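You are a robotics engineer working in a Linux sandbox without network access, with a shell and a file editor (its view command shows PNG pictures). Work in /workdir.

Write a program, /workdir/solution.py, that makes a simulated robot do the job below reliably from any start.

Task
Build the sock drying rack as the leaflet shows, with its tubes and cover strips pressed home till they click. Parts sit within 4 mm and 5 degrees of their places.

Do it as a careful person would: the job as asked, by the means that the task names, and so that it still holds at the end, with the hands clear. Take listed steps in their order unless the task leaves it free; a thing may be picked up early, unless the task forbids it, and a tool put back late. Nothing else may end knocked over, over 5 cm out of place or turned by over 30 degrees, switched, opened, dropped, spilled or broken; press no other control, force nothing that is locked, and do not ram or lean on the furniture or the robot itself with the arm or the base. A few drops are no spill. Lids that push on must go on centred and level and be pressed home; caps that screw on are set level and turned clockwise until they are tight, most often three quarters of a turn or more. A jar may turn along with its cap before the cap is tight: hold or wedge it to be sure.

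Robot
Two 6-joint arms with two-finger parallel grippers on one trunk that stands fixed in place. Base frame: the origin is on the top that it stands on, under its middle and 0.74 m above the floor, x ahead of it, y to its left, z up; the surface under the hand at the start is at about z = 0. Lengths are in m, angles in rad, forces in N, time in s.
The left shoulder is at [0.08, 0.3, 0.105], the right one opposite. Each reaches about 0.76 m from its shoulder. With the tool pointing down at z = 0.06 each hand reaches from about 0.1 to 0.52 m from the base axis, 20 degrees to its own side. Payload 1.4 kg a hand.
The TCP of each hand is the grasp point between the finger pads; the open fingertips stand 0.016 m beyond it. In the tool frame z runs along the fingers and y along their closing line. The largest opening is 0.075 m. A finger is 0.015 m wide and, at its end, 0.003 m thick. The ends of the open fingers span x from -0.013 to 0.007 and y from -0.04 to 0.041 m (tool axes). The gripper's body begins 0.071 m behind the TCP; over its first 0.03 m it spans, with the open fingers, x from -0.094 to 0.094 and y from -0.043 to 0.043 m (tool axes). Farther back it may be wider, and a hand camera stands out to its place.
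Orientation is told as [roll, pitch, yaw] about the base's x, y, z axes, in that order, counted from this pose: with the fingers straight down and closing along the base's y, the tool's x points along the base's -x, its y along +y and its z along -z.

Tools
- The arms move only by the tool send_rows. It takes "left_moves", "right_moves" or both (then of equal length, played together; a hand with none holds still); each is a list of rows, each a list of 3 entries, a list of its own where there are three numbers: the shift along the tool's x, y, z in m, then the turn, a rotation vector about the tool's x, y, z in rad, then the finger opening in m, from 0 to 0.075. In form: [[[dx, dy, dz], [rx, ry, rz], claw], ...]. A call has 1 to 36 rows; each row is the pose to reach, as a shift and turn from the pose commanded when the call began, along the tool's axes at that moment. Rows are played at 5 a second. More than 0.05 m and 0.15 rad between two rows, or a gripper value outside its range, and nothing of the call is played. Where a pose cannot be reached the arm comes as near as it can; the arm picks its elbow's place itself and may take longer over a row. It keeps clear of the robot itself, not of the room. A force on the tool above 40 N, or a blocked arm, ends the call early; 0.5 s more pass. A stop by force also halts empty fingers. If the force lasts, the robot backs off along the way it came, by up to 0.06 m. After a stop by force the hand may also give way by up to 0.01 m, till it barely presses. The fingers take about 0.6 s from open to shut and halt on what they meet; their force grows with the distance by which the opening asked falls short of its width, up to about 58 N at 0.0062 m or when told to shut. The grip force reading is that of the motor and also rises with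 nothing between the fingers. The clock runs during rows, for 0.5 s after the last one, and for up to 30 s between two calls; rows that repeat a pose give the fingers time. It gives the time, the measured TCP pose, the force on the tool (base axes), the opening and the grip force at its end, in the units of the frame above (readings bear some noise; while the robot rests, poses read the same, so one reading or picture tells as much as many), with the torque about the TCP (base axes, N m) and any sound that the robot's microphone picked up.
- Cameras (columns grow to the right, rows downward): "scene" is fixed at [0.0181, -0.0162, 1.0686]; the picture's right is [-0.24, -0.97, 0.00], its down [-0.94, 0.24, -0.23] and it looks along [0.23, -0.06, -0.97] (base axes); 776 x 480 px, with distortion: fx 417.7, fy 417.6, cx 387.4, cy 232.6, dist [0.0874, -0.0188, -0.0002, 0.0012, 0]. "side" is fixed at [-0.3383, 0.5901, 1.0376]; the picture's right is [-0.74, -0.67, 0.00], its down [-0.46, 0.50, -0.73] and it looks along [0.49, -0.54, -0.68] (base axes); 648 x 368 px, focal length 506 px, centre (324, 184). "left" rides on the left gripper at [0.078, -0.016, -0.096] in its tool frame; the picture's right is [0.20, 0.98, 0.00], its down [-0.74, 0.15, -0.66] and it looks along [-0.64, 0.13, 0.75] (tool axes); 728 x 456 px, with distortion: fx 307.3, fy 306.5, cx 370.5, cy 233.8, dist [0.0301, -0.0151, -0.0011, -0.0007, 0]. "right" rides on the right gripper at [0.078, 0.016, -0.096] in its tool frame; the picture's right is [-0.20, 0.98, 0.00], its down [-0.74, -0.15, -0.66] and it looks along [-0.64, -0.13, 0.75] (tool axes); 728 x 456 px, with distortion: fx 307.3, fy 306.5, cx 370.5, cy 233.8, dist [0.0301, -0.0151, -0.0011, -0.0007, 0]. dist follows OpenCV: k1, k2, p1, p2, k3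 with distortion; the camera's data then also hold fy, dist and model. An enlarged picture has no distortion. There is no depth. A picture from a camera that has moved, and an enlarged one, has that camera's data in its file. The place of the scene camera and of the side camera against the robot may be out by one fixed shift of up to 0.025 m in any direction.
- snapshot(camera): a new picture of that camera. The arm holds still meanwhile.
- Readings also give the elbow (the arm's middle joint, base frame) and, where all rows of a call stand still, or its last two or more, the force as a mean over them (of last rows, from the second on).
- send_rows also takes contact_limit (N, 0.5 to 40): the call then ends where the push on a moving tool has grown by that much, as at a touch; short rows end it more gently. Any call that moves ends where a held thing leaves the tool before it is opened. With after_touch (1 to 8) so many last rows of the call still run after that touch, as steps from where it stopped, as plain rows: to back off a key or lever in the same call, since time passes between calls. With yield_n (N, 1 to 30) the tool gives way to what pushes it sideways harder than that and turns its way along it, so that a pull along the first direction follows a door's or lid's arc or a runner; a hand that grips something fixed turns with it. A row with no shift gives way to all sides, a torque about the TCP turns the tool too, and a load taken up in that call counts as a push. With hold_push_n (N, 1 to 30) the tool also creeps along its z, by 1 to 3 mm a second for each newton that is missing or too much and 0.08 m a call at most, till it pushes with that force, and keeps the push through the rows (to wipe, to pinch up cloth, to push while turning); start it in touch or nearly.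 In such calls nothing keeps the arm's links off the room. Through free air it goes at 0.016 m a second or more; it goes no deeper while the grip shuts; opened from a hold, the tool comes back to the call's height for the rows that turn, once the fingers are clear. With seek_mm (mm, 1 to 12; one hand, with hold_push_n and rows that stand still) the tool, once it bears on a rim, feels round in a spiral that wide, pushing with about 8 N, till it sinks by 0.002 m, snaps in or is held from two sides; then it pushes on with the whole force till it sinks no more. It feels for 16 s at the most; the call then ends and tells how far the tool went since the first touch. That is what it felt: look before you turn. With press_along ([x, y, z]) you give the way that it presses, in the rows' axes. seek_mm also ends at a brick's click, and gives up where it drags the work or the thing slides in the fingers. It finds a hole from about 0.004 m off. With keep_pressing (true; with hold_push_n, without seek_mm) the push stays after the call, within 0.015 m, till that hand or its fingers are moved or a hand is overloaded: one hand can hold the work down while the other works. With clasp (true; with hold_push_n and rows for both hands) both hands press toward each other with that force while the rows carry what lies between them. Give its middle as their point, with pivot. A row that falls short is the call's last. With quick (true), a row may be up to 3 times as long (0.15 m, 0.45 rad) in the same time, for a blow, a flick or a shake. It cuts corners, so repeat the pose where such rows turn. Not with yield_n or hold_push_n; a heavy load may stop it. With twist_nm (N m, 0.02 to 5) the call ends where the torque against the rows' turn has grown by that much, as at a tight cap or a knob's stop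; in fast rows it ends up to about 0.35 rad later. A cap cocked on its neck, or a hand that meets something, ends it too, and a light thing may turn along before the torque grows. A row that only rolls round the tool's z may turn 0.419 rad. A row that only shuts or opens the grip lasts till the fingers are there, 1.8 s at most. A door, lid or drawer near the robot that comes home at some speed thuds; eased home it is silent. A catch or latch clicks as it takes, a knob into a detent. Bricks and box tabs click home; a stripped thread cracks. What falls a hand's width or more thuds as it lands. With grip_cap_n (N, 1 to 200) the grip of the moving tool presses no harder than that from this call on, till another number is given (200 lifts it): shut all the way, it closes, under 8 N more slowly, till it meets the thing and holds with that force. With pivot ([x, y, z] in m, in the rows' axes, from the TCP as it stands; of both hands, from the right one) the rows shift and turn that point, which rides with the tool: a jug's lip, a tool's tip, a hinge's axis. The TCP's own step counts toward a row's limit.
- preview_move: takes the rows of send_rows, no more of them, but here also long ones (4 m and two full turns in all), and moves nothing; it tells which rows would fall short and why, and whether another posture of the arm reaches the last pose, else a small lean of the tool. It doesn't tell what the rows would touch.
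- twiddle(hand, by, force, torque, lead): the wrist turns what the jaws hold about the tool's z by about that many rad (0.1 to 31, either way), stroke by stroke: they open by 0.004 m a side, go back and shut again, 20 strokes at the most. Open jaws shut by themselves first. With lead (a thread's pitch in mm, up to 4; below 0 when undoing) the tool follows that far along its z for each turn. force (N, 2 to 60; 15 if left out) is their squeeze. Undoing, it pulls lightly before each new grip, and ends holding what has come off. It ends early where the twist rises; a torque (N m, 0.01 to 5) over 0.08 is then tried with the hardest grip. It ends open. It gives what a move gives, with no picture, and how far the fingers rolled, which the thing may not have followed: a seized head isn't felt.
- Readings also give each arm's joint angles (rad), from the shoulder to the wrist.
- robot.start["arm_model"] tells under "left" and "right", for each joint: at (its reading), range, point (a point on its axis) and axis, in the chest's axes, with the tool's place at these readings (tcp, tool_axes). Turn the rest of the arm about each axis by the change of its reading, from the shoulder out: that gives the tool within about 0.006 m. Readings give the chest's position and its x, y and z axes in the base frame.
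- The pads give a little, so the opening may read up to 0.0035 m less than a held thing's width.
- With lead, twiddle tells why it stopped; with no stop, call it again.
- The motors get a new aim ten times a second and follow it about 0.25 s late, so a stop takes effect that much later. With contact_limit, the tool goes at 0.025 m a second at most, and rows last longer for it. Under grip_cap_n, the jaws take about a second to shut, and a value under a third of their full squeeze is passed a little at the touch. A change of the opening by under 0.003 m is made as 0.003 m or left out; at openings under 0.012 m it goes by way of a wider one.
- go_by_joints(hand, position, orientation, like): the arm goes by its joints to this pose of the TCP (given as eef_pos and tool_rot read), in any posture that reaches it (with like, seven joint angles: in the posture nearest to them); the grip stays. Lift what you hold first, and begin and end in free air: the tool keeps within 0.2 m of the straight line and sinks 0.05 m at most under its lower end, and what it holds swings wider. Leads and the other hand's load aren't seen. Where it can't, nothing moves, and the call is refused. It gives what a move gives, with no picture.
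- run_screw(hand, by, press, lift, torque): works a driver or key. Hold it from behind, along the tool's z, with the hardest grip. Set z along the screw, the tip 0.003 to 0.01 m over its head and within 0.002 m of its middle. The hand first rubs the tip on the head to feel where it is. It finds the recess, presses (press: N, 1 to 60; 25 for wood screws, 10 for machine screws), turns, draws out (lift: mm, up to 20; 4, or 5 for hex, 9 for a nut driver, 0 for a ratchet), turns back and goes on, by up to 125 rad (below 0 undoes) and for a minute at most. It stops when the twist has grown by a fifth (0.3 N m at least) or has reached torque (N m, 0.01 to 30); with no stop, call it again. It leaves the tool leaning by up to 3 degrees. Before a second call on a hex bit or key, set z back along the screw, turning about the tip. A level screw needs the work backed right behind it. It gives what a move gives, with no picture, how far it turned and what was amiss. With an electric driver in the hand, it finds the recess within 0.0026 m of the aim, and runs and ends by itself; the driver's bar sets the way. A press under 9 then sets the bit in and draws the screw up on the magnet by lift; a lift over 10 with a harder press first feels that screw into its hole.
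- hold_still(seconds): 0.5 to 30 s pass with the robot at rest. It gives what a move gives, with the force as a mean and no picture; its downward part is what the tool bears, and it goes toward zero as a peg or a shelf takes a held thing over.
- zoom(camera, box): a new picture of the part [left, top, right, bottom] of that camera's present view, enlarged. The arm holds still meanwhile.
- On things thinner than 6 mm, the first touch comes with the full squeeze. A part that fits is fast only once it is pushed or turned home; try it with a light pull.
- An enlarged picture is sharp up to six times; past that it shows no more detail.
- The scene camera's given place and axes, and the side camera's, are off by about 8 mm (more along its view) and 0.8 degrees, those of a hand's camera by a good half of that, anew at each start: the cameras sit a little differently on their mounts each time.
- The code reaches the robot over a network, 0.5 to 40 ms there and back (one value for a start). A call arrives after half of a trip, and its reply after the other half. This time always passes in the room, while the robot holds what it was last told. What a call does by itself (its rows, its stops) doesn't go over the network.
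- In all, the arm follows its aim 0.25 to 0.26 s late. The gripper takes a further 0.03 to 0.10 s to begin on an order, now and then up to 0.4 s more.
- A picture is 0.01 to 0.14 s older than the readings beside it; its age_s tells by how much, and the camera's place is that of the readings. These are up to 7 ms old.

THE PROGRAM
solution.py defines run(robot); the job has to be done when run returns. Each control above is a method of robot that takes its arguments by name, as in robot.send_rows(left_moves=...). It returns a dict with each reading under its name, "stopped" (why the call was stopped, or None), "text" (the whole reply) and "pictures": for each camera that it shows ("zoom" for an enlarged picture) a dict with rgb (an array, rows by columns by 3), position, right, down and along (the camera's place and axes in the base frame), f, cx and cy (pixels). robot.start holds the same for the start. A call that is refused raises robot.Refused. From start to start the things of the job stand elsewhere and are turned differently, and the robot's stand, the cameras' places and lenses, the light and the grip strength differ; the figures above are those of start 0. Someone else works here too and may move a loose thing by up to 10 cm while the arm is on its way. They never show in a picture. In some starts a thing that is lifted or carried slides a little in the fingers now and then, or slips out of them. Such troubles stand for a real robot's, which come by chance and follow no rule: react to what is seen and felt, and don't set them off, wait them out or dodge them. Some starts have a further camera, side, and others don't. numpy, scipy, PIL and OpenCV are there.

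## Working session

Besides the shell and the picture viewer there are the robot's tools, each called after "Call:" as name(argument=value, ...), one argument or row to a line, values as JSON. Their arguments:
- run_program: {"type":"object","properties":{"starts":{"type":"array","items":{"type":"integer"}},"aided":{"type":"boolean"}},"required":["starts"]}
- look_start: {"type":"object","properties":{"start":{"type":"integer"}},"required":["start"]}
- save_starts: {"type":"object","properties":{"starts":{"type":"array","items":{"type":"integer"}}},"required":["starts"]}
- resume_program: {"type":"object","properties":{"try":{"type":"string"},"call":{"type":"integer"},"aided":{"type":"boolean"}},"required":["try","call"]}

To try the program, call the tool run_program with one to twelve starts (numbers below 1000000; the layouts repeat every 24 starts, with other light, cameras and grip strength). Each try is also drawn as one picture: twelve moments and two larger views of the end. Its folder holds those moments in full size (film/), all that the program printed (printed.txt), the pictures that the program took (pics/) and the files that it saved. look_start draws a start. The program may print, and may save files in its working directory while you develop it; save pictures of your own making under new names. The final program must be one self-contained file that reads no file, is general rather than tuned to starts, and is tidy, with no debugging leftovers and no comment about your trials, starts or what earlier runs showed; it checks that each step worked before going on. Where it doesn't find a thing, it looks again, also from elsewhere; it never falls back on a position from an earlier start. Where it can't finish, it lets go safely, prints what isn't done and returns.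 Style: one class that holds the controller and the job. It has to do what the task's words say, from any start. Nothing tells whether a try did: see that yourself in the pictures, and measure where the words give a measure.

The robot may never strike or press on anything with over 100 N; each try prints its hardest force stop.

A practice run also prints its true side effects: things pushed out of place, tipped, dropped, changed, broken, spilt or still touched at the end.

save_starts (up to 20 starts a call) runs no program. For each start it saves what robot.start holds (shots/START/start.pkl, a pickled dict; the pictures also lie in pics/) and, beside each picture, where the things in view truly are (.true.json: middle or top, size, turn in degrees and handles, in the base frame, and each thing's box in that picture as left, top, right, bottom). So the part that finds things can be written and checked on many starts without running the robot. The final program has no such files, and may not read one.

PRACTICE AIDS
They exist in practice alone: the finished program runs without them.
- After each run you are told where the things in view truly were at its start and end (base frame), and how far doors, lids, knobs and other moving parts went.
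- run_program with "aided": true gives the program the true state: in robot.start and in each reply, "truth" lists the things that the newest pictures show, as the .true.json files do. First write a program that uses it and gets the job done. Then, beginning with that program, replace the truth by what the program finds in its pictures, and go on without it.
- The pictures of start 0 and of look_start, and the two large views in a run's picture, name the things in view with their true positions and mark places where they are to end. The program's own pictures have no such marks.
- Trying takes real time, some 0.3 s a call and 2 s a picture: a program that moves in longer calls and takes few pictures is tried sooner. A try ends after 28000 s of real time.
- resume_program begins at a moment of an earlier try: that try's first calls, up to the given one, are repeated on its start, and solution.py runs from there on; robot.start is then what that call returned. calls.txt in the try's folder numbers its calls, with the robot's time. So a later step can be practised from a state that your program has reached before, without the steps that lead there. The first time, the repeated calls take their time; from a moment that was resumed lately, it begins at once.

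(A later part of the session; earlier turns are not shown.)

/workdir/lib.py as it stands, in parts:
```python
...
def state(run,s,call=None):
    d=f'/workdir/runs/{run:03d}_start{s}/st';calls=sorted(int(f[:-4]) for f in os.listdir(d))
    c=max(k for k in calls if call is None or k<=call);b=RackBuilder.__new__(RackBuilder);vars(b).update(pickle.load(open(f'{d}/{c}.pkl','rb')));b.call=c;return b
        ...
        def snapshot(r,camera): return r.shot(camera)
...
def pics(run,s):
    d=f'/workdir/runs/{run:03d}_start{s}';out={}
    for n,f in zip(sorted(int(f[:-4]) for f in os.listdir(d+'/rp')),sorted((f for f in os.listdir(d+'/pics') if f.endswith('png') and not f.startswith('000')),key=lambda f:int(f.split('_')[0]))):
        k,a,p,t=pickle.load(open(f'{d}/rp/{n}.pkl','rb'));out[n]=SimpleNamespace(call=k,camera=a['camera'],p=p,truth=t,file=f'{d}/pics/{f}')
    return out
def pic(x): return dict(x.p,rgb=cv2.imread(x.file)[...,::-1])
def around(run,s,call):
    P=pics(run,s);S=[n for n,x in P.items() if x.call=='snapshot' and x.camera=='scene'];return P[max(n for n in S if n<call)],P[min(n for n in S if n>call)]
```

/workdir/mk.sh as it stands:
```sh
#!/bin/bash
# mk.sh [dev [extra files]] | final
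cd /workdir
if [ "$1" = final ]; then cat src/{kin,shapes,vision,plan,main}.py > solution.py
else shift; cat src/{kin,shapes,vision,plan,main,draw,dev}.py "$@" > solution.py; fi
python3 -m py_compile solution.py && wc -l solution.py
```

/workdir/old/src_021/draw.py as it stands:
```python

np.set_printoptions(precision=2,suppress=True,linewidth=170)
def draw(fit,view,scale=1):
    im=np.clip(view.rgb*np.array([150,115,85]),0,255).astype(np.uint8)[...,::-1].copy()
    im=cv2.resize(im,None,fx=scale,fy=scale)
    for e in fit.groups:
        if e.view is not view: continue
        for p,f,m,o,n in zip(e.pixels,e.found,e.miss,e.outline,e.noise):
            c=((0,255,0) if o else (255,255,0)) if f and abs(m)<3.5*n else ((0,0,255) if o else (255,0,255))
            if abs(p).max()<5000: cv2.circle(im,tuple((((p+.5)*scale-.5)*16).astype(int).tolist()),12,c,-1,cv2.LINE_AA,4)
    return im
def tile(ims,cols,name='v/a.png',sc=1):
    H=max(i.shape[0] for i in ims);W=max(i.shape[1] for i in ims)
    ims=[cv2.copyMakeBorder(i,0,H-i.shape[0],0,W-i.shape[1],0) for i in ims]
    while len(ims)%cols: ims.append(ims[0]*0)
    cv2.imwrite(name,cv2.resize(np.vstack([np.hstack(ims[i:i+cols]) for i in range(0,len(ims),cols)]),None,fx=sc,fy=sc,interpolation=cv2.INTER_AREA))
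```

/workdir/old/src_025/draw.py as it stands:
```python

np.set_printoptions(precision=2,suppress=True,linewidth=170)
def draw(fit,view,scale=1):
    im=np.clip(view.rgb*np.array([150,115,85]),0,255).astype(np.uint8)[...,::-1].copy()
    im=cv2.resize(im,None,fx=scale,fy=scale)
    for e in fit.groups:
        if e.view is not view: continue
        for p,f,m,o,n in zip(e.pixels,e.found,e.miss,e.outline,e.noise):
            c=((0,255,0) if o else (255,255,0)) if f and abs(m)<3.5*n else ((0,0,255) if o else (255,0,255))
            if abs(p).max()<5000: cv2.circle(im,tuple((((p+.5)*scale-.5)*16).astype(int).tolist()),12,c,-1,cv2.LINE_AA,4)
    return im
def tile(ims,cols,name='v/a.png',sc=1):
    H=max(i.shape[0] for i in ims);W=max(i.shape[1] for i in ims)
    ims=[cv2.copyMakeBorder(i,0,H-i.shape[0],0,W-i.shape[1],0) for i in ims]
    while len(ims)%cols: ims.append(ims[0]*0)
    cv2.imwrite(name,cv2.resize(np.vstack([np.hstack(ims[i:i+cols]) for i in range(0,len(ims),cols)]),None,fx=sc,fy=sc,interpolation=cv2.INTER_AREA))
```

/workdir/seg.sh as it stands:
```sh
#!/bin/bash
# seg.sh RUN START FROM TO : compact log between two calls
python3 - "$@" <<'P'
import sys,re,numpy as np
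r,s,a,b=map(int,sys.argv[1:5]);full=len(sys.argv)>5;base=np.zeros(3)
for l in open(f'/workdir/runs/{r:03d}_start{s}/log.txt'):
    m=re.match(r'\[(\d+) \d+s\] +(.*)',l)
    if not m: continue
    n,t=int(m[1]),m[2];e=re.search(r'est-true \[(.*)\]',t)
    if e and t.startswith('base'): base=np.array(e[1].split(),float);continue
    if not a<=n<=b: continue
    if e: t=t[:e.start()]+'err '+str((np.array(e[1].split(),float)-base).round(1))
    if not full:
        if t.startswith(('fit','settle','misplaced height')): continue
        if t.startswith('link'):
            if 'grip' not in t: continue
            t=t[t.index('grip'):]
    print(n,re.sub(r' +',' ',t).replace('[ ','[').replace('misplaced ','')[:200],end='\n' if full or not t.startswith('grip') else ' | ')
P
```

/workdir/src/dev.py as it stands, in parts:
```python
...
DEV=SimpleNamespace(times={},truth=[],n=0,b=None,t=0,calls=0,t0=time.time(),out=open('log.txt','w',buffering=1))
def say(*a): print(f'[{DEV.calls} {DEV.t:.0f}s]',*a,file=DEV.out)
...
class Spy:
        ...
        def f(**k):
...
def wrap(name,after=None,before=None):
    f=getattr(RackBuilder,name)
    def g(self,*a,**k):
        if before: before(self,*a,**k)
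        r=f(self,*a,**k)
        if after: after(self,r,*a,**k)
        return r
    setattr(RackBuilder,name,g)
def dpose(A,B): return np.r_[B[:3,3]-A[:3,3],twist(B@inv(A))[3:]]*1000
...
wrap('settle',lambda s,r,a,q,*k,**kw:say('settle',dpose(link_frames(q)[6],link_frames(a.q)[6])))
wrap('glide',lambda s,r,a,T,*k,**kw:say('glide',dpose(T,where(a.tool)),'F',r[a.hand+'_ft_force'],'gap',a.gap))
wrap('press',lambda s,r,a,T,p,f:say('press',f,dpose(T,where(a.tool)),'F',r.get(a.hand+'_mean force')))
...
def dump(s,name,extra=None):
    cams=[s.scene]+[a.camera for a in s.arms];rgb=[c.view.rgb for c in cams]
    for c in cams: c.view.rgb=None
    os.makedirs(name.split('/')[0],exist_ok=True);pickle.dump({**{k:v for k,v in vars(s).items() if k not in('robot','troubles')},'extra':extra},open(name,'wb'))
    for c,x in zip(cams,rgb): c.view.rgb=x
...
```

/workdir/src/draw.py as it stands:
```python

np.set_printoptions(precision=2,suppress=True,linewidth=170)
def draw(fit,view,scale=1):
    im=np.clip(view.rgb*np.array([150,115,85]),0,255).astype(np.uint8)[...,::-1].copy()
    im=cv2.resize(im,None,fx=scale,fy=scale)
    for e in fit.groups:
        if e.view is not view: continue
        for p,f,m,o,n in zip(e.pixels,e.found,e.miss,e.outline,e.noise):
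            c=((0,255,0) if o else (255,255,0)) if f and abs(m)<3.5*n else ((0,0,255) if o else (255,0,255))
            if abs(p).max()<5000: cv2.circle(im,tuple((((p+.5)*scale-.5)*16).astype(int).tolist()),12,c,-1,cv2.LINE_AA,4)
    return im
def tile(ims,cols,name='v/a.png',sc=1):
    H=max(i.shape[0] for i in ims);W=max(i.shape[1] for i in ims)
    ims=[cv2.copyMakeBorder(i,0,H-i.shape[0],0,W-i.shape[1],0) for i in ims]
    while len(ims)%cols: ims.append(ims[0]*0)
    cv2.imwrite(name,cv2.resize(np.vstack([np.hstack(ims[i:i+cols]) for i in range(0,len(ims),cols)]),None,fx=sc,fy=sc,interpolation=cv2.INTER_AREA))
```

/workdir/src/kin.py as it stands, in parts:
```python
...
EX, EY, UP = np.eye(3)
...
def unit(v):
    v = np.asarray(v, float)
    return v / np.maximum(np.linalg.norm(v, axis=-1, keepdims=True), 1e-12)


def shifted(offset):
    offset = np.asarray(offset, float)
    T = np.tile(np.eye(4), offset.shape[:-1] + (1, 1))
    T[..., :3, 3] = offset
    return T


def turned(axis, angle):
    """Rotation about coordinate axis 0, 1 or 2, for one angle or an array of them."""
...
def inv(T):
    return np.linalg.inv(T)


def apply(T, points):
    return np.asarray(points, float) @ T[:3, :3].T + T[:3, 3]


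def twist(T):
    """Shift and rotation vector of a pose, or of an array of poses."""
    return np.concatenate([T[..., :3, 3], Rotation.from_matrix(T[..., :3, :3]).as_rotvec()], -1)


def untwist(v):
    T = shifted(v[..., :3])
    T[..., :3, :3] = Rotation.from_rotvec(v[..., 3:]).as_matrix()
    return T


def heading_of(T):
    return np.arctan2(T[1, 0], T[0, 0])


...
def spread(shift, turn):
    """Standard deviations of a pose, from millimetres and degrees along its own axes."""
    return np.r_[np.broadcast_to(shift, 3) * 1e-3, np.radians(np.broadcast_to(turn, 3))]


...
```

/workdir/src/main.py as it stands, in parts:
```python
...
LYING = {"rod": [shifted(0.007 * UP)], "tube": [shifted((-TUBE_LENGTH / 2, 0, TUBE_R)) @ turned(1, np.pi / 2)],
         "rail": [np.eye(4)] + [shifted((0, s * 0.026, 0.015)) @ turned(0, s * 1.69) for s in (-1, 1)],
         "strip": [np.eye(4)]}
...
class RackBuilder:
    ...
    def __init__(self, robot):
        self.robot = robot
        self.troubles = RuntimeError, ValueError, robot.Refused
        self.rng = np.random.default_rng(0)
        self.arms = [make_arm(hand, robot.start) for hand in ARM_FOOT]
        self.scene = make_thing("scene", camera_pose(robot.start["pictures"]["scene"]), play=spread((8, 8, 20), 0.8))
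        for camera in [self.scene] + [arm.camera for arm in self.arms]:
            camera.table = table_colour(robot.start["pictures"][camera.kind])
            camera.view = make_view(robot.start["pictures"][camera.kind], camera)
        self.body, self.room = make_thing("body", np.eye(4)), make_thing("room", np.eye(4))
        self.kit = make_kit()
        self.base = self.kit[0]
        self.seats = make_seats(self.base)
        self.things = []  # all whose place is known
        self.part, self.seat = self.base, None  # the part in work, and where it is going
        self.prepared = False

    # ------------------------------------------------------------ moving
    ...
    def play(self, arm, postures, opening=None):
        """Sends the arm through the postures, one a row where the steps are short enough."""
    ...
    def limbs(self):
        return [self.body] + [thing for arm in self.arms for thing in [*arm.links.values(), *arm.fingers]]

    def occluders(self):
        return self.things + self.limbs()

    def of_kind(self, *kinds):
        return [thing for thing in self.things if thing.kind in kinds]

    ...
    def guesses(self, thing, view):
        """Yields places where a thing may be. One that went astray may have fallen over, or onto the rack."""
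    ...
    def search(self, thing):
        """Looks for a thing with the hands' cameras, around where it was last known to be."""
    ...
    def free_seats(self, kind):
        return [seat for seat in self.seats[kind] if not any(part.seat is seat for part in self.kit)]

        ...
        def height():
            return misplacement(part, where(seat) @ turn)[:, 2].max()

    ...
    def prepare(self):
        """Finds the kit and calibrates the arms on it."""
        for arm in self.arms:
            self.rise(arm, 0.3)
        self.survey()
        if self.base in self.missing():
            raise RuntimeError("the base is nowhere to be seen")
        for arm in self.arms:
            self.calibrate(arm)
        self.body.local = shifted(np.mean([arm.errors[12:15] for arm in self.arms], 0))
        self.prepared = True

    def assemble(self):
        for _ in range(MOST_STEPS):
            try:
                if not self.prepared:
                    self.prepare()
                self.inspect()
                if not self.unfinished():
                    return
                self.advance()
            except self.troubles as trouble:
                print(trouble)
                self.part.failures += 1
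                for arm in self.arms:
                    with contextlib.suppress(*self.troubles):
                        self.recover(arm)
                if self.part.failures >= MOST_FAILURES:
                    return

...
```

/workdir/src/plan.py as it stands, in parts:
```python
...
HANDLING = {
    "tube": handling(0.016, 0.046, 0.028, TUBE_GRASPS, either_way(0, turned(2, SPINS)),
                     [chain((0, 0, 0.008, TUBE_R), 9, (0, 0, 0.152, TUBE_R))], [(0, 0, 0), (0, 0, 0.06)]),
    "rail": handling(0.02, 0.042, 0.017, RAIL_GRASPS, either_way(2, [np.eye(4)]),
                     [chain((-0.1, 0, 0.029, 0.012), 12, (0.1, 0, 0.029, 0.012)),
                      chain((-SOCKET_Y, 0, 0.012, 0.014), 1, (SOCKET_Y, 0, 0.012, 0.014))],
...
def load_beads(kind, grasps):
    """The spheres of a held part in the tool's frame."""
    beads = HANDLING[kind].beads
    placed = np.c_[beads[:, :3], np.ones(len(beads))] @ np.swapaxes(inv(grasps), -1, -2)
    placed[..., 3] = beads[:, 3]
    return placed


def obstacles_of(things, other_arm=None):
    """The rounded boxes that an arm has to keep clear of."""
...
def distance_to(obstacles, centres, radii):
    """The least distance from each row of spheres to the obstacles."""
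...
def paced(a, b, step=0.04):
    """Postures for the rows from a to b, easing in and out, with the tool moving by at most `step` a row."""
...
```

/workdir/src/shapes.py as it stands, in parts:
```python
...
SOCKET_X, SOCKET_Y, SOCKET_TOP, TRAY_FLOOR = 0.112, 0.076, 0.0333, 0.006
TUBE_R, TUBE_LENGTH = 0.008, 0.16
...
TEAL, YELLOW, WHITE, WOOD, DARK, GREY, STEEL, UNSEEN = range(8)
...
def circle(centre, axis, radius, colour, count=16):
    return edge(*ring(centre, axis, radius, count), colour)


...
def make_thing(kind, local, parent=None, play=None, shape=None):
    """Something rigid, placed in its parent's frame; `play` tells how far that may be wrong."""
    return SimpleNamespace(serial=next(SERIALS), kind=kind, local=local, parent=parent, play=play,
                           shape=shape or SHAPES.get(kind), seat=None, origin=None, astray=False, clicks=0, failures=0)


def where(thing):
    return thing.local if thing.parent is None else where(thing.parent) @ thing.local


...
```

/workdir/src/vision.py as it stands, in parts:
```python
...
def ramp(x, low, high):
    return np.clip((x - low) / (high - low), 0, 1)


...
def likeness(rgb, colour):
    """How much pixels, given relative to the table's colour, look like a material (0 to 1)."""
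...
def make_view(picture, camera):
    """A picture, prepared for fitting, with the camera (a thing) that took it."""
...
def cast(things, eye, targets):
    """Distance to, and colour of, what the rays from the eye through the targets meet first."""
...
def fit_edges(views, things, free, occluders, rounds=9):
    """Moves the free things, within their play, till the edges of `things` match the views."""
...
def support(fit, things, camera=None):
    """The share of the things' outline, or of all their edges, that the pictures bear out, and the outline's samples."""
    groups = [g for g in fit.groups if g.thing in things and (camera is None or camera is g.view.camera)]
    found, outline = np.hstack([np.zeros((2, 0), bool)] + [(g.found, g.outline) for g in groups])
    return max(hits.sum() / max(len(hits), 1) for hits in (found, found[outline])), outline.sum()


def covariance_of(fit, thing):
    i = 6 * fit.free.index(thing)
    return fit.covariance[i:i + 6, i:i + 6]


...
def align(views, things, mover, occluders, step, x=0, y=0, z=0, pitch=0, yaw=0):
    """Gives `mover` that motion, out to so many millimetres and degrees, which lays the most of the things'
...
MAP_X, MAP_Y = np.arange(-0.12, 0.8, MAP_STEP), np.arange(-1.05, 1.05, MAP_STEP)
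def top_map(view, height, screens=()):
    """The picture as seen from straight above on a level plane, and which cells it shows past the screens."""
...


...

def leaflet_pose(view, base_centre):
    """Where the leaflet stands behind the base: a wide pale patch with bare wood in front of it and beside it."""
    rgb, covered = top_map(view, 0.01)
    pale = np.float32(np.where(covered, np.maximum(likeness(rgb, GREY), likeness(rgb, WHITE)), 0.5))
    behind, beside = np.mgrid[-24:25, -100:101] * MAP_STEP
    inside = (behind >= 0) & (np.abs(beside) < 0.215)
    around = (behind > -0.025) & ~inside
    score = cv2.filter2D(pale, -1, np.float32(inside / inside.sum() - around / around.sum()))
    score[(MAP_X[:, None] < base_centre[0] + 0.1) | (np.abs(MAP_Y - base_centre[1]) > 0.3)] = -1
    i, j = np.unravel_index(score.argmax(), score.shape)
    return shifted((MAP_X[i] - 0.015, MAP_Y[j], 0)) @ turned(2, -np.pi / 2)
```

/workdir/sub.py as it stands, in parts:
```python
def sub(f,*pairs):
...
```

```bash
cd /workdir; ./seg.sh 24 203 305 470 | grep -v "base \[\|^[0-9]* rail \[\|ALIGN rail\|try rail 0\(\.[0-6][0-9]*\)\? " | cut -c1-190 | head -60
```

```text
305 glide [-0.7 0.3 1.7 3. 2.4 -2.5] F [-1.3, 2.6, 1.2] gap 0.0425
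307 glide [-0.1 2.9 -16.6 -70.7 -48.7 3.3] F [3.3, -5.8, 0.5] gap 0.0194
307 ==== PLACE rail [112. 0. 150.] [390.7 -236.3 150. ]
307 turn [0. 0. 0.] q [13. 20. 144. 133. -79. -137.] guard [182.2]
308 !! DROP rail [371.7 -595.6 362.2]
309 TEXT send_rows ['heard: thud']
310 !! TROUBLE RuntimeError: the rail has slipped out of the fingers IN ['assemble', 'advance', 'place', 'travel', '_dropping', 'play']
311 !! LOSE rail [372.1 -594.8 361.1]
319 try rail 0.74 [380.3 -451. 25.2]
321 try rail 0.99 [377.7 -449.9 13.1]
345 locate rail True rail true [380. -444. 12.] tilt 99 err [-3.2 -1.1 1.1]
345 rail true [167. -218. 174.] tilt 0 err [0.2 0.2 -1.3]
345 ==== PICK right rail [377.7 -449.9 13.1] grasp [34. -7. 28.] 90.0
345 turn [0. 0. 180.] q [-57. 52. 158. 115. 14. 131.] guard [200.1]
349 rail true [380. -444. 12.] tilt 99 err [-3.1 -1.1 0.3]
349 pick rail [0. -0. -0.5 0.1 -0.1 -0.3]
352 glide [0.4 -0.1 0.3 -0.7 -3. 0.4] F [0.4, 1.0, 4.2] gap 0.0418
354 glide [1.6 0.2 -4.3 8.3 13.9 2.6] F [0.4, -0.1, -3.5] gap 0.0223
354 ==== PLACE rail [112. 0. 150.] [390.8 -236.3 150. ]
354 turn [-16. 0. 180.] q [13. -68. 274. -20. 28. 156.] guard [144.4]
358 watcher True [574.6 207.8 546. ] [-0.1 0.4 0.9 0.1 1.1 1.8]
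361 grip [0.1 0. -0.6 -3. -7.4 5.3] | 361 rail true [398. -232. 215.] tilt 19 err [-0.5 -1.2 -0.2]
365 grip [0.1 -0. -0.5 -0.5 -5.7 3.4] | 365 rail true [396. -230. 191.] tilt 17 err [-0.3 -1.2 0.1]
365 line_up rail [-0.9 0.4 18. -0.8 0.4 19.1]
366 glide [0.3 -0.5 0.5 0.2 2.4 1.8] F [-6.1, 0.6, 4.8] gap 0.0223
367 glide [1.1 -0.1 6. 3.5 -17.1 1.4] F [-6.9, -0.8, 4.7] gap 0.0223
368 press 6 [0.6 -0.4 1.9 1. -5.7 0.4] F [-1.18, 0.33, 5.38]
371 grip [0.1 0.1 -0.7 -2. -6.8 5. ] | 371 rail true [396. -230. 179.] tilt 15 err [0.4 -1.4 0.1]
371 !! MISS
372 glide [-3.2 -0.6 -18.6 -2.9 52.4 0.4] F [1.3, 1.0, -9.9] gap 0.0223
375 grip [0.5 0.2 -0.7 1.4 -3.3 13.4] | 375 rail true [393. -231. 181.] tilt 18 err [-2.8 -2.6 3. ]
379 grip [0.4 0. -0.9 6.7 -15.7 8.1] | 379 rail true [392. -234. 191.] tilt 18 err [0.7 -0.7 0.7]
379 line_up rail [0.9 0.2 17.9 0.2 0.3 20.8]
380 glide [0.8 -1.2 4.6 5. -11. -5.9] F [0.7, 1.4, 2.3] gap 0.0223
382 press 6 [1.5 0. 2.7 -2.7 -7.8 -2.1] F [0.62, -0.79, 6.21]
383 glide [5.2 0.4 13.7 3.6 -49.8 -3.1] F [-1.3, -0.2, 3.3] gap 0.0223
384 press 6 [4.7 0.2 11. -6.1 -40.2 0.5] F [1.69, -0.11, 6.06]
387 grip [0.2 0. -0.8 12.7 -16.3 8.6] | 387 rail true [396. -234. 187.] tilt 13 err [0.7 -1.1 0.1]
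387 !! MISS
388 glide [-0.3 -0.2 0.2 3. -7.6 -1.4] F [0.5, 0.1, -3.1] gap 0.0223
391 grip [0.3 -0. -0.9 9.5 -16.1 7.8] | 391 rail true [396. -234. 210.] tilt 13 err [0.4 -0.7 1.4]
395 grip [0.3 0. -0.8 7.6 -15.8 8.9] | 395 rail true [391. -234. 193.] tilt 16 err [0.7 -0.7 0.3]
395 line_up rail [0.2 0.4 20.4 0.3 0.4 21.2]
396 glide [1.3 -0.5 2.1 -0.2 4.8 -1.1] F [-5.8, 2.3, 3.4] gap 0.0223
397 glide [1.7 0.4 8.9 2.7 -25.8 -0.8] F [-6.0, -1.7, 3.2] gap 0.0223
398 press 6 [1.1 -0.4 1.9 -0.4 -4.2 -0.4] F [-0.23, 0.69, 5.19]
401 grip [0.2 -0. -0.8 10.3 -13.5 6.7] | 401 rail true [392. -234. 179.] tilt 15 err [0.3 -0.7 0.2]
401 !! MISS
402 glide [-4.1 -0.3 -18.8 -3.8 54.5 -2.5] F [1.8, 0.5, -9.5] gap 0.0223
402 !! TROUBLE RuntimeError: the rail does not go in IN ['assemble', 'advance', 'place']
405 glide [-7.8 -1.4 -38.4 -27.7 122.2 3.4] F [-2.7, -0.6, -11.8] gap 0.0223
409 TEXT send_rows ['the right upper arm leant on something, up to 13 N']
410 TEXT send_rows ['the right upper arm leant on something, up to 9 N']
414 try base 0.62 [257.9 -244.3 17. ]
415 try base 0.35 [633. -392.3 17. ]
415 locate base True base true [257. -239. 17.] tilt 0 err [0.5 -0.1 0. ]
415 inspect rail [2. 0.4 -0.9 1.5 0.4 -0.9]
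415 rail true [131. -241. 179.] tilt 10 err [16.2 3.6 -6.4]
415 ==== PLACE rail [356.1 -441.4 15.6] [356.1 -441.4 15.6]
415 turn [12. 0. 180.] q [-60. 35. 181. 92. 9. 129.] guard [206.8]
```

```bash
cd /workdir; sed -n 1,94p src/shapes.py; python3 - <<'E'
import re,glob,numpy as np
R=[]
for d in glob.glob('/workdir/runs/025_start*')+glob.glob('/workdir/runs/020_start*'):
    on=None
    for l in open(d+'/log.txt'):
        if 'misplaced pick' in l: on=l.split()[4];n0=int(l[1:].split()[0])
        elif on and ' glide ' in l:
            v=np.array(re.search(r'glide \[(.*?)\]',l)[1].split(),float);R.append((on,np.linalg.norm(v[:3]),int(l[1:].split()[0])-n0,v[2]));on=None
for k in ('tube','rail','rod','strip'):
    x=np.array([r[1:] for r in R if r[0]==k]);print(k,len(x),np.percentile(x[:,0],[50,90,99,100]).round(1),np.bincount(x[:,1].astype(int)),x[:,2].min(),x[:,2].max())
E
```

```text
# ---------------------------------------------------------------- shapes of the parts

SOCKET_X, SOCKET_Y, SOCKET_TOP, TRAY_FLOOR = 0.112, 0.076, 0.0333, 0.006
TUBE_R, TUBE_LENGTH = 0.008, 0.16
HALF_BAR, HALF_WIDTH, PEG_X, STRIP_TOP = 0.1075, 0.010, 0.0991, 0.0098
RAIL_UNDER, RAIL_NOTCH, RAIL_TOP, PEG_TOP = 0.0168, 0.0278, 0.039, 0.046
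ROD_R, HALF_ROD = 0.005, 0.1312
RAIL_LEVEL = TRAY_FLOOR + TUBE_LENGTH - 0.016
NOTCHES = (np.arange(6) - 2.5) * 0.034
HOLDER_SLOTS = (np.arange(4) - 1.5) * 0.06
SOCKETS = list(itertools.product((-SOCKET_X, SOCKET_X), (-SOCKET_Y, SOCKET_Y)))
TEAL, YELLOW, WHITE, WOOD, DARK, GREY, STEEL, UNSEEN = range(8)


def ring(centre, axis, radius, count):
    """Points of a circle and its tangents there."""
    axis = unit(axis)
    u = unit(np.cross(axis, np.eye(3)[np.argmin(np.abs(axis))]))
    angle = np.arange(count)[:, None] * 2 * np.pi / count
    spokes = np.cos(angle) * u + np.sin(angle) * np.cross(axis, u)
    return np.asarray(centre) + radius * spokes, np.cross(axis, spokes)


def along(a, b, spacing):
    """Evenly spread points between two ends."""
    a, b = np.asarray(a, float), np.asarray(b, float)
    count = max(1, round(np.linalg.norm(b - a) / spacing))
    return a + (np.arange(count)[:, None] + 0.5) / count * (b - a)


def edge(points, tangents, colour, radius=0.0):
    """Edge samples; with a radius they lie on the outline of a cylinder round these points."""
    rows = np.c_[points, np.broadcast_to(tangents, points.shape), np.tile([radius, colour], (len(points), 1))]
    return [("edges", rows)]


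def line(a, b, colour, spacing=0.004, radius=0.0):
    return edge(along(a, b, spacing), unit(np.subtract(b, a)), colour, radius)


def circle(centre, axis, radius, colour, count=16):
    return edge(*ring(centre, axis, radius, count), colour)


def hull(corners, colour=UNSEEN):
    """A convex solid, which hides what is behind it."""
    corners = np.asarray(corners, float)
    centre = (corners.min(0) + corners.max(0)) / 2
    return [("solids", SimpleNamespace(planes=np.unique(ConvexHull(corners).equations.round(6), axis=0),
                                       centre=centre, radius=np.linalg.norm(corners - centre, axis=1).max(),
                                       colour=colour))]


def corners_of(low, high):
    return np.array(list(itertools.product(*zip(low, high))), float)


def box(low, high, colour, spacing):
    corners = corners_of(low, high)
    return sum((line(a, b, colour, spacing) for a, b in itertools.combinations(corners, 2)
                if np.count_nonzero(a != b) == 1), hull(corners, colour))


def cylinder(a, b, radius, colour, spacing=0.004, rims=(0, 1), count=16):
    axis = np.subtract(b, a)
    pieces = hull(np.vstack([ring(end, axis, radius, 14)[0] for end in (a, b)]), colour)
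    pieces += line(a, b, colour, spacing, radius) + line(a, b, colour, spacing, -radius)
    return sum((circle((a, b)[end], axis, radius, colour, count) for end in rims), pieces)


def bulk(low, high, radius=0.0):
    """A box, grown by a radius, that the arms keep clear of."""
    return [("bulk", np.r_[np.add(low, high) / 2, np.abs(np.subtract(high, low)) / 2, radius])]


def make_shape(pieces):
    def every(name):
        return [value for key, value in pieces if key == name]
    return SimpleNamespace(edges=np.vstack(every("edges") + [np.zeros((0, 8))]), solids=every("solids"),
                           bulk=np.reshape(every("bulk"), (-1, 7)))


def base_shape():
    pieces = hull(corners_of((-0.14, -0.105, 0), (0.14, 0.105, TRAY_FLOOR)))
    pieces += bulk((-0.14, -0.105, 0), (0.14, 0.105, TRAY_FLOOR))
    for s in (-1, 1):
        for rim in (((s * 0.136, -0.1, 0), (s * 0.14, 0.1, 0.016)), ((-0.135, s * 0.101, 0), (0.135, s * 0.105, 0.016))):
            pieces += hull(corners_of(*rim)) + bulk(*rim)
    for x, y in SOCKETS:
        pieces += cylinder((x, y, TRAY_FLOOR), (x, y, SOCKET_TOP), 0.014, TEAL, 0.003, count=32)
        pieces += bulk((x - 0.01, y - 0.01, 0), (x + 0.01, y + 0.01, SOCKET_TOP - 0.004), 0.004)
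    return make_shape(pieces)
tube 91 [3.7 6.2 9.1 9.2] [ 0  6 13  6 66] -4.6 8.3
rail 44 [1.6 3.9 7.5 8.4] [ 0 11 20  0 13] -8.4 3.7
rod 135 [1.5 2.9 5.7 6.6] [ 0 56 50  3 26] -6.5 1.9
strip 45 [3.  5.2 5.8 6. ] [ 0 11  9  0 25] -1.9 1.8
```

```bash
cd /workdir; cat sub.py; PYTHONPATH=. python3 - <<'E'
from sub import sub
sub('plan','''        costs[able] = np.where((space > -0.004) & (guard > -0.005), effort, np.inf)''','''        costs[able] = np.where((space > -0.0018) & (guard > -0.005), effort, np.inf)''')
sub('main','''        self.play(arm, paced(arm.command, q) + list(np.repeat(swings, 2, axis=0)) + [q])''',
'''        self.play(arm, paced(arm.command, q, 0.012) + list(np.repeat(swings, 2, axis=0)) + [q])''')
sub('main','''        return part.clicks or (height() < (0.014 if part.kind == "tube" else 0.003 + 0.15 * depth)''',
'''        return part.clicks or (height() < (depth / 2 if rest > 0.005 else 0.0045)''')
sub('vision','''def project(view, points):''','''def changes(view, former):
    """A fixed camera's view with what differs from a former one painted grey, and the rest like the bare table."""
    changed = ramp(np.linalg.norm(np.log(view.rgb / former.rgb), axis=2, keepdims=True), 0.05, 0.3)
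    return SimpleNamespace(**{**vars(view), "rgb": 1 + changed * np.float32((-0.2, 0, 0.2))})


def project(view, points):''')
E
grep -n "def guesses" -A14 src/main.py; cat t30.py | cut -c1-200
```

```text
def sub(f,*pairs):
    p=f'/workdir/src/{f}.py';s=open(p).read()
    for a,b in zip(pairs[::2],pairs[1::2]):
        assert s.count(a)==1,(s.count(a),a)
        s=s.replace(a,b)
    open(p,'w').write(s)
216:    def guesses(self, thing, view):
217-        """Yields places where a thing may be. One that went astray may have fallen over, or onto the rack."""
218-        colour, height, *bars = BAR_PATTERNS[thing.kind]
219-        if thing.astray:
220-            yield from filter(None, self.free_seats(thing.kind) + [thing.origin])
221-        former = heading_of(thing.local)
222-        for level in (0, RAIL_LEVEL + RAIL_TOP)[:1 + thing.astray]:
223-            for x, y, heading in match_bars(view, self.limbs(), colour, level + height, *bars):
224-                place = shifted((x, y, level)) @ turned(2, heading + np.pi * np.round((former - heading) / np.pi))
225-                if not level or covers(self.base, (x, y, 0)):
226-                    yield from (make_thing("seat", place @ pose) for pose in (LYING[thing.kind] if thing.astray else [np.eye(4)]))
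227-
228-    def try_out(self, thing, camera, free):
229-        """Fits a thing to a close-up of its guessed place; tells how well that bears it out, and gives the view."""
230-        group = self.group_of(thing)
# t30.py RUN START [CALL] : why a stray part can't be taken
from lib import *
b=state(*map(int,sys.argv[1:]));p=[t for t in b.kit if t.astray and not t.seat][0];how=HANDLING[p.kind]
beads=load_beads(p.kind,inv(where(p))[None])
print(p.kind,'near',[(t.kind,round(float(d)*1000)) for t in b.things+[b.body] if t is not p for d in distance_to(obstacles_of([t]),beads[...,:3],beads[...,3]) if d<.03])
take=b.efforts(p,p);give=np.min([b.efforts(p,s) for s in b.free_seats(p.kind)],0);m=how.awkward>24
print('take',np.isfinite(take[:,m]).sum(1),np.isfinite(take[:,~m]).sum(1),'give',np.isfinite(give[:,m]).sum(1),'both',np.isfinite(take+give).sum(1))
b.things=[p];print('take alone',np.isfinite(b.efforts(p,p)).sum(1))
```

```bash
cd /workdir; PYTHONPATH=. python3 - <<'E'
from sub import sub
sub('vision','''def leaflet_pose(view, base_centre):''','''def match_posts(view):
    """Yields the likeliest places (x, y) for a tube that stands on end."""
    score = np.mean([likeness(top_map(view, z)[0], GREY) for z in np.linspace(0.005, TUBE_LENGTH, 12)], 0)
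    score = (score - cv2.blur(score, (15, 15))) * top_map(view, TUBE_LENGTH)[1]
    for _ in range(12):
        i, j = np.unravel_index(score.argmax(), score.shape)
        if score[i, j] < 0.35:
            break
        yield MAP_X[i], MAP_Y[j]
        score[np.hypot(MAP_X[:, None] - MAP_X[i], MAP_Y - MAP_Y[j]) < 0.04] = 0


def leaflet_pose(view, base_centre):''')
sub('main','''            yield from filter(None, self.free_seats(thing.kind) + [thing.origin])
        former = heading_of(thing.local)
''','''            yield from filter(None, self.free_seats(thing.kind) + [thing.origin])
        if thing.kind == "tube":
            view = changes(view, self.outset) if view.camera is self.scene else view
            yield from (make_thing("seat", shifted((x, y, TRAY_FLOOR / 2))) for x, y in match_posts(view))
        former, poses = heading_of(thing.local), LYING[thing.kind] if thing.astray else [np.eye(4)]
''','''for pose in (LYING[thing.kind] if thing.astray else [np.eye(4)]))''','''for pose in poses)''',
'''        self.prepared = False
''','''        self.outset = None  # the view from above before the work begins
''',
'''        self.prepared = True
''','''        self.outset = self.snapshot(self.scene)
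''','''                if not self.prepared:''','''                if not self.outset:''')
sub('dev','''    cams=[s.scene]+[a.camera for a in s.arms];rgb=[c.view.rgb for c in cams]
    for c in cams: c.view.rgb=None''','''    cams=[s.scene]+[a.camera for a in s.arms]+[SimpleNamespace(view=s.outset)]*bool(s.outset);rgb=[c.view.rgb for c in cams]
    for c in cams: c.view.rgb=None''',
'''wrap('glide',lambda s,r,a,T,*k,**kw:say('glide',dpose(T,where(a.tool)),'F',r[a.hand+'_ft_force'],'gap',a.gap))''',
'''DEV.trail=[]
wrap('play',lambda s,r,a,*k,**kw:DEV.trail.append(where(a.tool)[:3,3]))
wrap('glide',lambda s,r,a,T,*k,**kw:say('glide',dpose(T,where(a.tool)),'F',r[a.hand+'_ft_force'],'gap',a.gap,*(['trail',*[(p-T[:3,3])@T[:3,:3]*1000 for p in DEV.trail]] if kw else [])),lambda *a,**k:DEV.trail.clear())''')
E
cat > t32.py <<'E'
from lib import *
np.set_printoptions(precision=0,suppress=True,linewidth=170)
for s,c in (98,153),(200,231),(204,103),(204,413),(210,158):
    b=state(24,s,c);P=pics(24,s);S=[n for n,x in P.items() if x.call=='snapshot' and x.camera=='scene']
    first=min(int(f[:-4]) for f in os.listdir(f'runs/024_start{s}/st'))
    b.outset=make_view(pic(P[max(n for n in S if n<=first)]),b.scene);after=around(24,s,c)[1]
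    tr=after.truth;off=apply(where(b.base),(0,0,.017))-[t for t in tr if t['name']=='rack base'][0]['centre']
    known=[apply(where(t),(0,0,.08)) for t in b.of_kind('tube')]
    new=[np.array(t['centre'])+off for t in tr if t['name']=='upright tube' and min(np.linalg.norm(t['centre']+off-k) for k in known)>.01]
    t=make_thing('tube',np.eye(4));t.astray=True
    G=[g for g in b.guesses(t,make_view(pic(after),b.scene)) if not g.parent]
    M=np.array([apply(where(g),(0,0,.08)) for g in G])
    print(s,c,len(G),'posts',(M[:,2]>.08).sum()-(M[:,2]>.15).sum(),[(p*1000,int(np.linalg.norm(M-p,axis=1).argmin()),(M[np.linalg.norm(M-p,axis=1).argmin()]-p)*1000) for p in new])
E
python3 t32.py
```

```text
98 153 26 posts 10 [(array([370.,  29.,  24.]), 12, array([ 10., -14., -16.]))]
200 231 25 posts 12 [(array([ 389., -178.,   44.]), 18, array([ 16.,  -5., -36.]))]
204 103 26 posts 12 [(array([ 411., -484.,   80.]), 13, array([  7.,  -1., -72.]))]
204 413 28 posts 12 [(array([ 337., -253.,   86.]), 5, array([-17.,  53.,  -3.])), (array([ 388., -545.,    8.]), 18, array([  4., -10.,  -0.]))]
210 158 26 posts 12 [(array([ 461., -332.,    8.]), 17, array([-14., -38.,  -0.]))]
```

```bash
cd /workdir; cat >> t32.py <<'E'
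    v=changes(make_view(pic(after),b.scene),b.outset);im=np.uint8(likeness(v.rgb,GREY)*255)[...,None].repeat(3,2)
    for p in new: cv2.circle(im,tuple(project(v,p)[0].astype(int).tolist()),25,(0,0,255),1)
    globals().setdefault('IM',[]).append(im)
cv2.imwrite('v/a.png',np.vstack([np.hstack(IM[:2]),np.hstack(IM[2:4])]))
E
python3 t32.py >/dev/null
```

```text
(no output)
```

View /workdir/v/a.png

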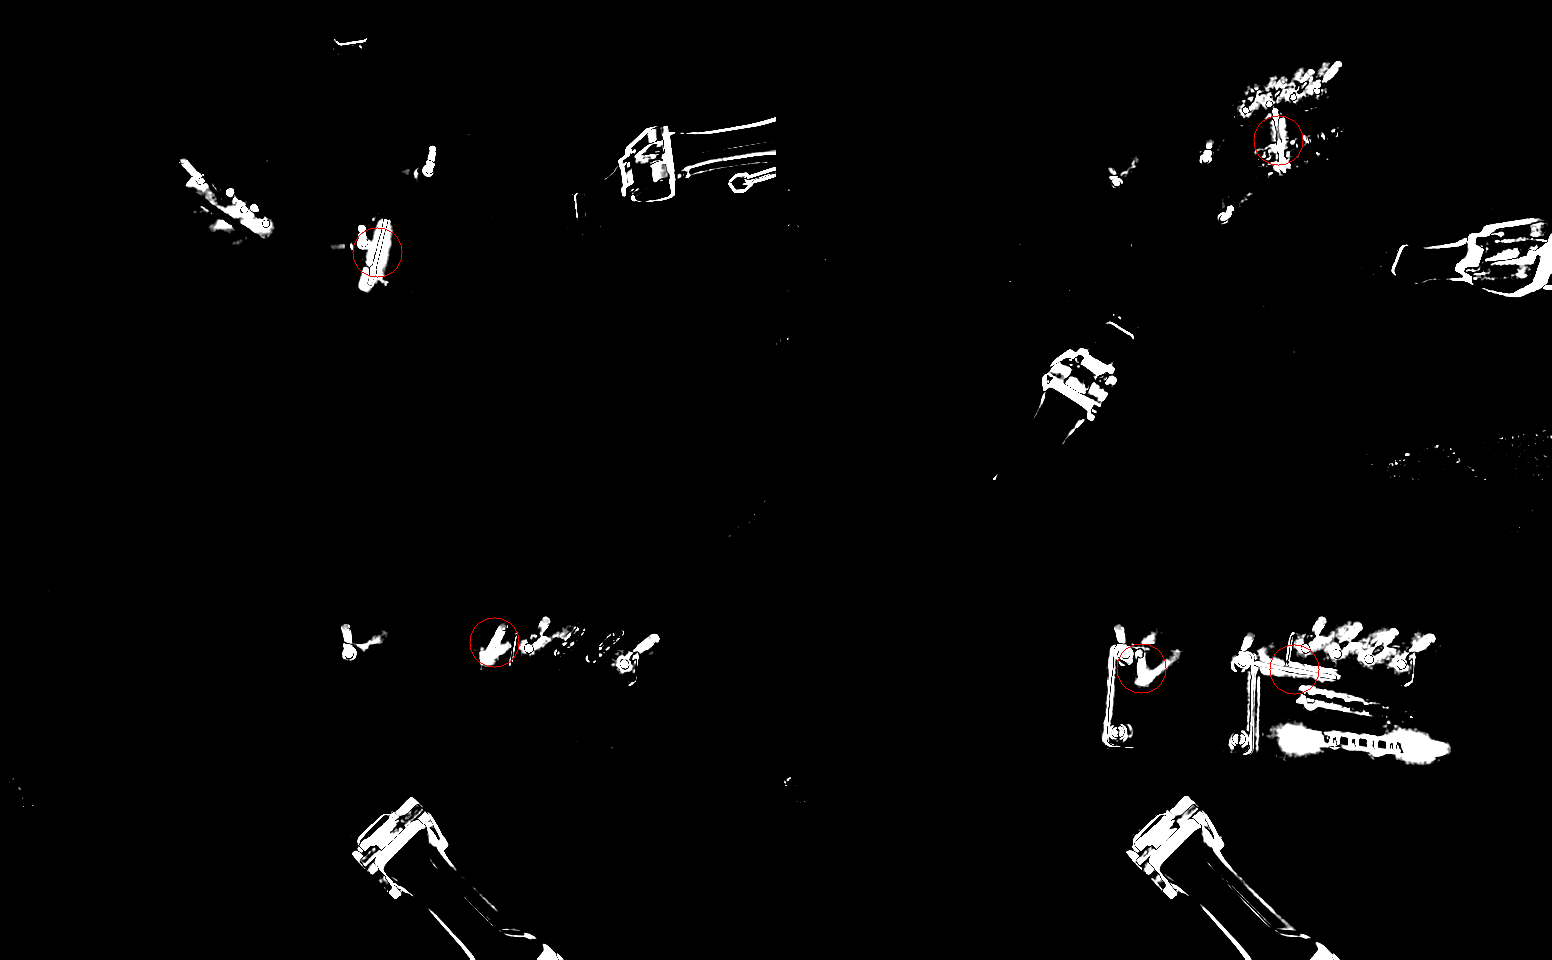

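```bash
cd /workdir; PYTHONPATH=. python3 - <<'E'
from sub import sub
sub('vision','''def match_posts(view):
    """Yields the likeliest places (x, y) for a tube that stands on end."""
    score = np.mean([likeness(top_map(view, z)[0], GREY) for z in np.linspace(0.005, TUBE_LENGTH, 12)], 0)
    score = (score - cv2.blur(score, (15, 15))) * top_map(view, TUBE_LENGTH)[1]
''','''def match_posts(view, screens):
    """Yields the likeliest places (x, y) for a tube that stands on end."""
    score = np.mean([likeness(top_map(view, z)[0], GREY) for z in np.linspace(0.005, TUBE_LENGTH, 12)], 0)
    score = (cv2.blur(score, (5, 5)) - 0.5 * cv2.blur(score, (15, 15))) * top_map(view, 0, screens)[1]
''','''< 0.35:
            break
        yield MAP_X[i], MAP_Y[j]
''','''< 0.5:
            break
        yield MAP_X[i], MAP_Y[j]
''')
sub('main','match_posts(view))','match_posts(view, self.limbs()))')
E
python3 t32.py; cat mk2.sh
```

```text
98 153 26 posts 10 [(array([370.,  29.,  24.]), 12, array([ 10., -14., -16.]))]
200 231 18 posts 5 [(array([ 389., -178.,   44.]), 11, array([ 16.,  -5., -36.]))]
204 103 17 posts 3 [(array([ 411., -484.,   80.]), 0, array([-8.,  4.,  3.]))]
204 413 25 posts 9 [(array([ 337., -253.,   86.]), 0, array([-5., -2., -3.])), (array([ 388., -545.,    8.]), 15, array([  4., -10.,  -0.]))]
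210 158 16 posts 2 [(array([ 461., -332.,    8.]), 7, array([-14., -38.,  -0.]))]
#!/bin/bash
# mk2.sh "S faults" "S faults" : two mock runs side by side
cd /workdir; rm -rf runs/000_*; ./mk.sh dev >/dev/null
timeout 560 python3 mock.py $1 > /tmp/m1.txt 2>&1 & timeout 560 python3 mock.py $2 > /tmp/m2.txt 2>&1; wait
tail -qn 4 /tmp/m1.txt /tmp/m2.txt | cut -c1-160; ./brief.sh 0 | cut -c1-1200
```

```bash
cd /workdir; PYTHONPATH=. python3 - <<'E'
from sub import sub
sub('plan','''def surroundings(things, other_arm):''','''def rest_on(part, bearers, eye):
    """Raises and tilts a fallen part along the line of sight, just enough for it to lie on what is under it."""
    beads = load_beads(part.kind, inv(where(part)))
    close = np.linalg.norm(np.diff(beads, axis=0), axis=1) < 0.02
    beads = np.vstack([beads, *np.linspace(beads[:-1][close], beads[1:][close], 4)])
    middle = beads[:, :3].mean(0)
    sight = unit(eye - middle)
    lift, tilt = (grid.ravel() for grid in np.meshgrid(np.arange(0, 0.06, 0.002), np.arange(-14, 15) * 0.025))
    moves = np.c_[np.outer(lift, sight), np.outer(tilt, unit(np.cross(sight, beads[1, :3] - beads[0, :3])))]
    moves = shifted(middle) @ untwist(moves) @ shifted(-middle)
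    centres = np.array([apply(move, beads[:, :3]) for move in moves])
    sunk = distance_to(obstacles_of(bearers), centres, beads[:, 3]) < -0.004
    best = np.argmin(sunk + lift + 0.05 * np.abs(tilt))
    part.local = shifted(0.003 * UP * bool(lift[best] or tilt[best])) @ moves[best] @ part.local


def surroundings(things, other_arm):''')
sub('main','''    if thing.astray and not thing.parent:
        return spread(2 * shift, 3 * turn)
    if thing.kind == "tube":''','''    if not thing.parent:
        upright = thing.local[2, :3] ** 2
        return spread(shift * (1 - upright) + 0.05, turn * upright + 0.02) + thing.astray * spread(0.5, (2, 0.3, 0.3))
    if thing.kind == "tube":''','''    if thing.parent:
        return spread((shift, shift, 0.3), (0.3, 0.1, turn))
    return spread((shift, shift, 0.05), (0.02, 0.02, turn))
''','''    return spread((shift, shift, 0.3), (0.3, 0.1, turn))
''',
'''LYING = {"rod": [shifted(0.007 * UP)], "tube": [shifted((-TUBE_LENGTH / 2, 0, TUBE_R)) @ turned(1, np.pi / 2)],
         "rail": [np.eye(4)] + [shifted((0, s * 0.026, 0.015)) @ turned(0, s * 1.69) for s in (-1, 1)],
         "strip": [np.eye(4)]}
''','''LYING = {"tube": [shifted((-TUBE_LENGTH / 2, 0, TUBE_R)) @ turned(1, np.pi / 2) @ turned(2, np.pi / 2)],
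         "rail": [np.eye(4)] + [shifted((0, s * 0.026, 0.016)) @ turned(0, s * 1.73) for s in (-1, 1)],
         "rod": [shifted(0.007 * UP)], "strip": [np.eye(4)]}
''',
'''        if thing.kind != "tube":
            wide = thing.kind in ("base", "holder")
            align([view], group, thing, self.occluders(), 3, x=33, y=30 if wide else 9, yaw=15 if wide else 5)
        fit = fit_edges([view], group, free, self.occluders() + group, 12)
        share, count = support(fit, group)
        vague = not thing.astray and camera not in free and np.diag(covariance_of(fit, thing))[:2].max() > 1e-6
        beads = HANDLING.get(thing.kind, HANDLING["spot"]).beads
        core = apply(where(thing), beads[:, :3])
        if thing.astray:
            thing.local = shifted(max(0, *(beads[:, 3] - core[:, 2])) * UP) @ thing.local
        known = np.isfinite(cast(self.of_kind(thing.kind), where(camera)[:3, 3], core)[0]).mean() > 0.6
''','''        eye = where(camera)[:3, 3]
        align([view], group, thing, self.occluders(), 3, **doubt_of_guess(thing))
        if thing.astray and not thing.parent:
            fit_edges([view], group, free, self.occluders() + group)
            rest_on(thing, self.things + [self.room], eye)
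        fit = fit_edges([view], group, free, self.occluders() + group, 12)
        share, count = support(fit, group)
        vague = not thing.astray and camera not in free and np.diag(covariance_of(fit, thing))[:2].max() > 1e-6
        core = apply(where(thing), HANDLING.get(thing.kind, HANDLING["spot"]).beads[:, :3])
        known = np.isfinite(cast(self.of_kind(thing.kind), eye, core)[0]).mean() > 0.6
''',
'''def restore(things, poses):''','''def doubt_of_guess(thing):
    """By how many millimetres and degrees a thing may be off the place that its colour suggests."""
    if thing.kind in ("base", "holder"):
        return {"x": 33, "y": 30, "yaw": 15}
    if thing.kind != "tube":
        return {"x": 33, "y": 9, "yaw": 5}
    if thing.parent:
        return {}
    return {"x": 12, "y": 12} if thing.local[2, 2] > 0.5 else {"x": 15, "z": 45, "pitch": 7}


def restore(things, poses):''',
'shifted((x, y, TRAY_FLOOR / 2))','shifted((x, y, 0))',
# blocked descent
'''        miss = twist(inv(where(part) @ turn @ grasp) @ where(arm.tool))
''','''        miss = twist(inv(where(part) @ turn @ grasp) @ where(arm.tool))
''')
E
grep -n "play_of" src/main.py | cut -c1-170; grep -n "truth\|drop" mock.py | cut -c1-200 | head
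```

```text
23:def play_of(thing, shift, turn):
265:                part.play = play_of(part, 3, 1.5) if part is thing else play_of(part, 0.5, 0.3)
308:        self.base.local, self.base.play = levelled(self.base.local), play_of(self.base, 0.01, 0.01)
315:                    thing.play = play_of(thing, 2, 1) if thing is carrier else play_of(thing, 1, 0.5)
511:        put(part, where(seat), seat.parent and lineage(seat)[-1], play_of(part, 2, 1) + spread((0, 0, 2), (0, 1, 0)))
520:        part.play, expected = play_of(part, 2, 1), where(part)
542:            thing.play = play_of(thing, 0.3, 0.2) if thing.parent else play_of(thing, 1.5, 0.7)
1:# crude offline stand-in for the robot (logic smoke test): mock.py S [fault ...]; faults: slide:N drop:N move:N (N = pick number)
16:        m.start['truth']=m.truth()
17:    def truth(m): return [dict(name=TRUE[t.kind][0],centre=apply(where(t),(0,0,TRUE[t.kind][1])).round(3),tilt=round(np.degrees(np.arccos(min(1,abs(where(t)[2,2])))))) for t in m.W if t.kind in TRU
41:    def snapshot(m,camera): return dict(text='',pictures={camera:m.picture(camera)},truth=m.truth())
42:    def zoom(m,camera,box): return dict(text='',pictures={'zoom':m.picture(camera,box)},truth=m.truth())
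91:                if f'drop:{m.picks}' in m.faults: m.fall(a);a.gap=0
```

```bash
cd /workdir; ./mk2.sh "3 drop:2 drop:7 drop:10" "8 drop:1 move:5 drop:16"
```

```text
the place is out of reach
Not done: tube, rail, rail, rod, rod, rod, rod, rod, rod, strip, strip
real 85 cpu 84 {'send_rows': (147, 2), 'snapshotscene': (15, 1), 'zoomscene': (74, 4), 'snapshotleft': (5, 1), 'snapshotright': (19, 2), 'zoomleft': (10, 1), 'h
mock 3 seated 3 clicks 3
the place is out of reach
Not done: tube, rail, rail, rod, rod, rod, rod, rod, rod, strip, strip
real 134 cpu 134 {'send_rows': (138, 2), 'snapshotscene': (16, 1), 'zoomscene': (101, 5), 'snapshotleft': (11, 1), 'snapshotright': (15, 2), 'hold_still': (1, 0
mock 8 seated 3 clicks 3
000_start3 51:r-tube*. 98:r-tube <110 the tube has slipped out of the fingers > <111 LOSE tube [ 409.7 -391.5  304.2]> 159:r-tube*. 196:r-tube*. 238:l-tube <238 the place is out of reach > 243:l-tube <243 the place is out of reach > 248:l-tube <248 the place is out of reach > 253:l-tube <253 the place is out of reach > 258:l-tube <258 the place is out of reach > 263:l-tube <263 the place is out of reach > 268:l-tube <268 the place is out of reach >
000_start8 54:r-tube <66 the tube has slipped out of the fingers > <67 LOSE tube [399.6  17.4 150.6]> 266:r-tube*. 305:r-tube*. 348:l-tube*. 383:l-tube <383 the place is out of reach > 385:l-tube <385 the place is out of reach > 387:l-tube <387 the place is out of reach > 389:l-tube <389 the place is out of reach > 391:l-tube <391 the place is out of reach > 393:l-tube <393 the place is out of reach > 395:l-tube <395 the place is out of reach >
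```

```bash
cd /workdir; for s in 3 8; do grep "locate tube\|try tube 0.[6-9]\|try tube 1" runs/000_start$s/log.txt | cut -c1-150; python3 t30.py 0 $s; done; sed -n 60,72p mock.py | cut -c1-260
```

```text
[127 224s] locate tube False tube true [ 487. -368.   85.] tilt 0 est-true [-77.3 -23.5 219.2]
[135 232s]   try tube 0.85 [  15.1 -285.6   80. ]
[159 232s] locate tube True tube true [301. -43.  86.] tilt 0 est-true [-285.9 -242.6   -6. ]
tube near [('body', -11)]
take [0 0] [0 0] give [6 0] both [0 0]
take alone [0 0]
[82 164s] locate tube False tube true [ 493. -108.   85.] tilt 0 est-true [-93.4 125.4  65.6]
[114 172s] locate tube False tube true [ 493. -108.   85.] tilt 0 est-true [-93.4 125.4  65.6]
[146 179s] locate tube False tube true [ 493. -108.   85.] tilt 0 est-true [-93.4 125.4  65.6]
[185 191s] locate tube False tube true [ 493. -108.   85.] tilt 0 est-true [-93.4 125.4  65.6]
[224 208s] locate tube False tube true [ 493. -108.   85.] tilt 0 est-true [-93.4 125.4  65.6]
[258 224s]   try tube 0.73 [ 360.2 -181.3   20.3]
[264 224s] locate tube True tube true [ 494. -168.   85.] tilt 0 est-true [-133.8  -13.3  -64.7]
tube near [('rail', 1), ('rail', 1)]
take [0 0] [0 0] give [7 9] both [0 0]
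take alone [ 3 21]
    def fall(m,a):
        t,a.load=a.load,None;s,z=m.seat_of(t);T=where(t);c=apply(T,(0,0,TRUE[t.kind][1]))
        if s and z<.01: put(t,where(s),None,None);t.seat=s
        elif t.kind=='tube' and z<.015 and abs(T[2,2])>.9: put(t,shifted([*c[:2],.005]),None,None)
        elif t.kind=='rod' and .015<c[2]<.03: put(t,T,None,None)
        else:
            x=T[:3,2 if t.kind=='tube' else 0];put(t,shifted([*c[:2],TRAY_FLOOR*covers(m.base,c)])@turned(2,np.arctan2(x[1],x[0]))@LYING[t.kind][-1],None,None)
    def send_rows(m,**k):
        (key,rows),=k.items();a=m.arms[key[:-6]];A=a.aim;text='';assert len(rows)<=36
        for d,r,o in rows:
            T=A@untwist(np.r_[d,r]);s=twist(inv(a.aim)@T);assert np.linalg.norm(s[:3])<.05 and np.linalg.norm(s[3:])<.15 and 0<=o<=.075
            a.aim=T;cmd=joint_angles(T);m.t+=.2
            if np.isnan(cmd).any(): continue
```

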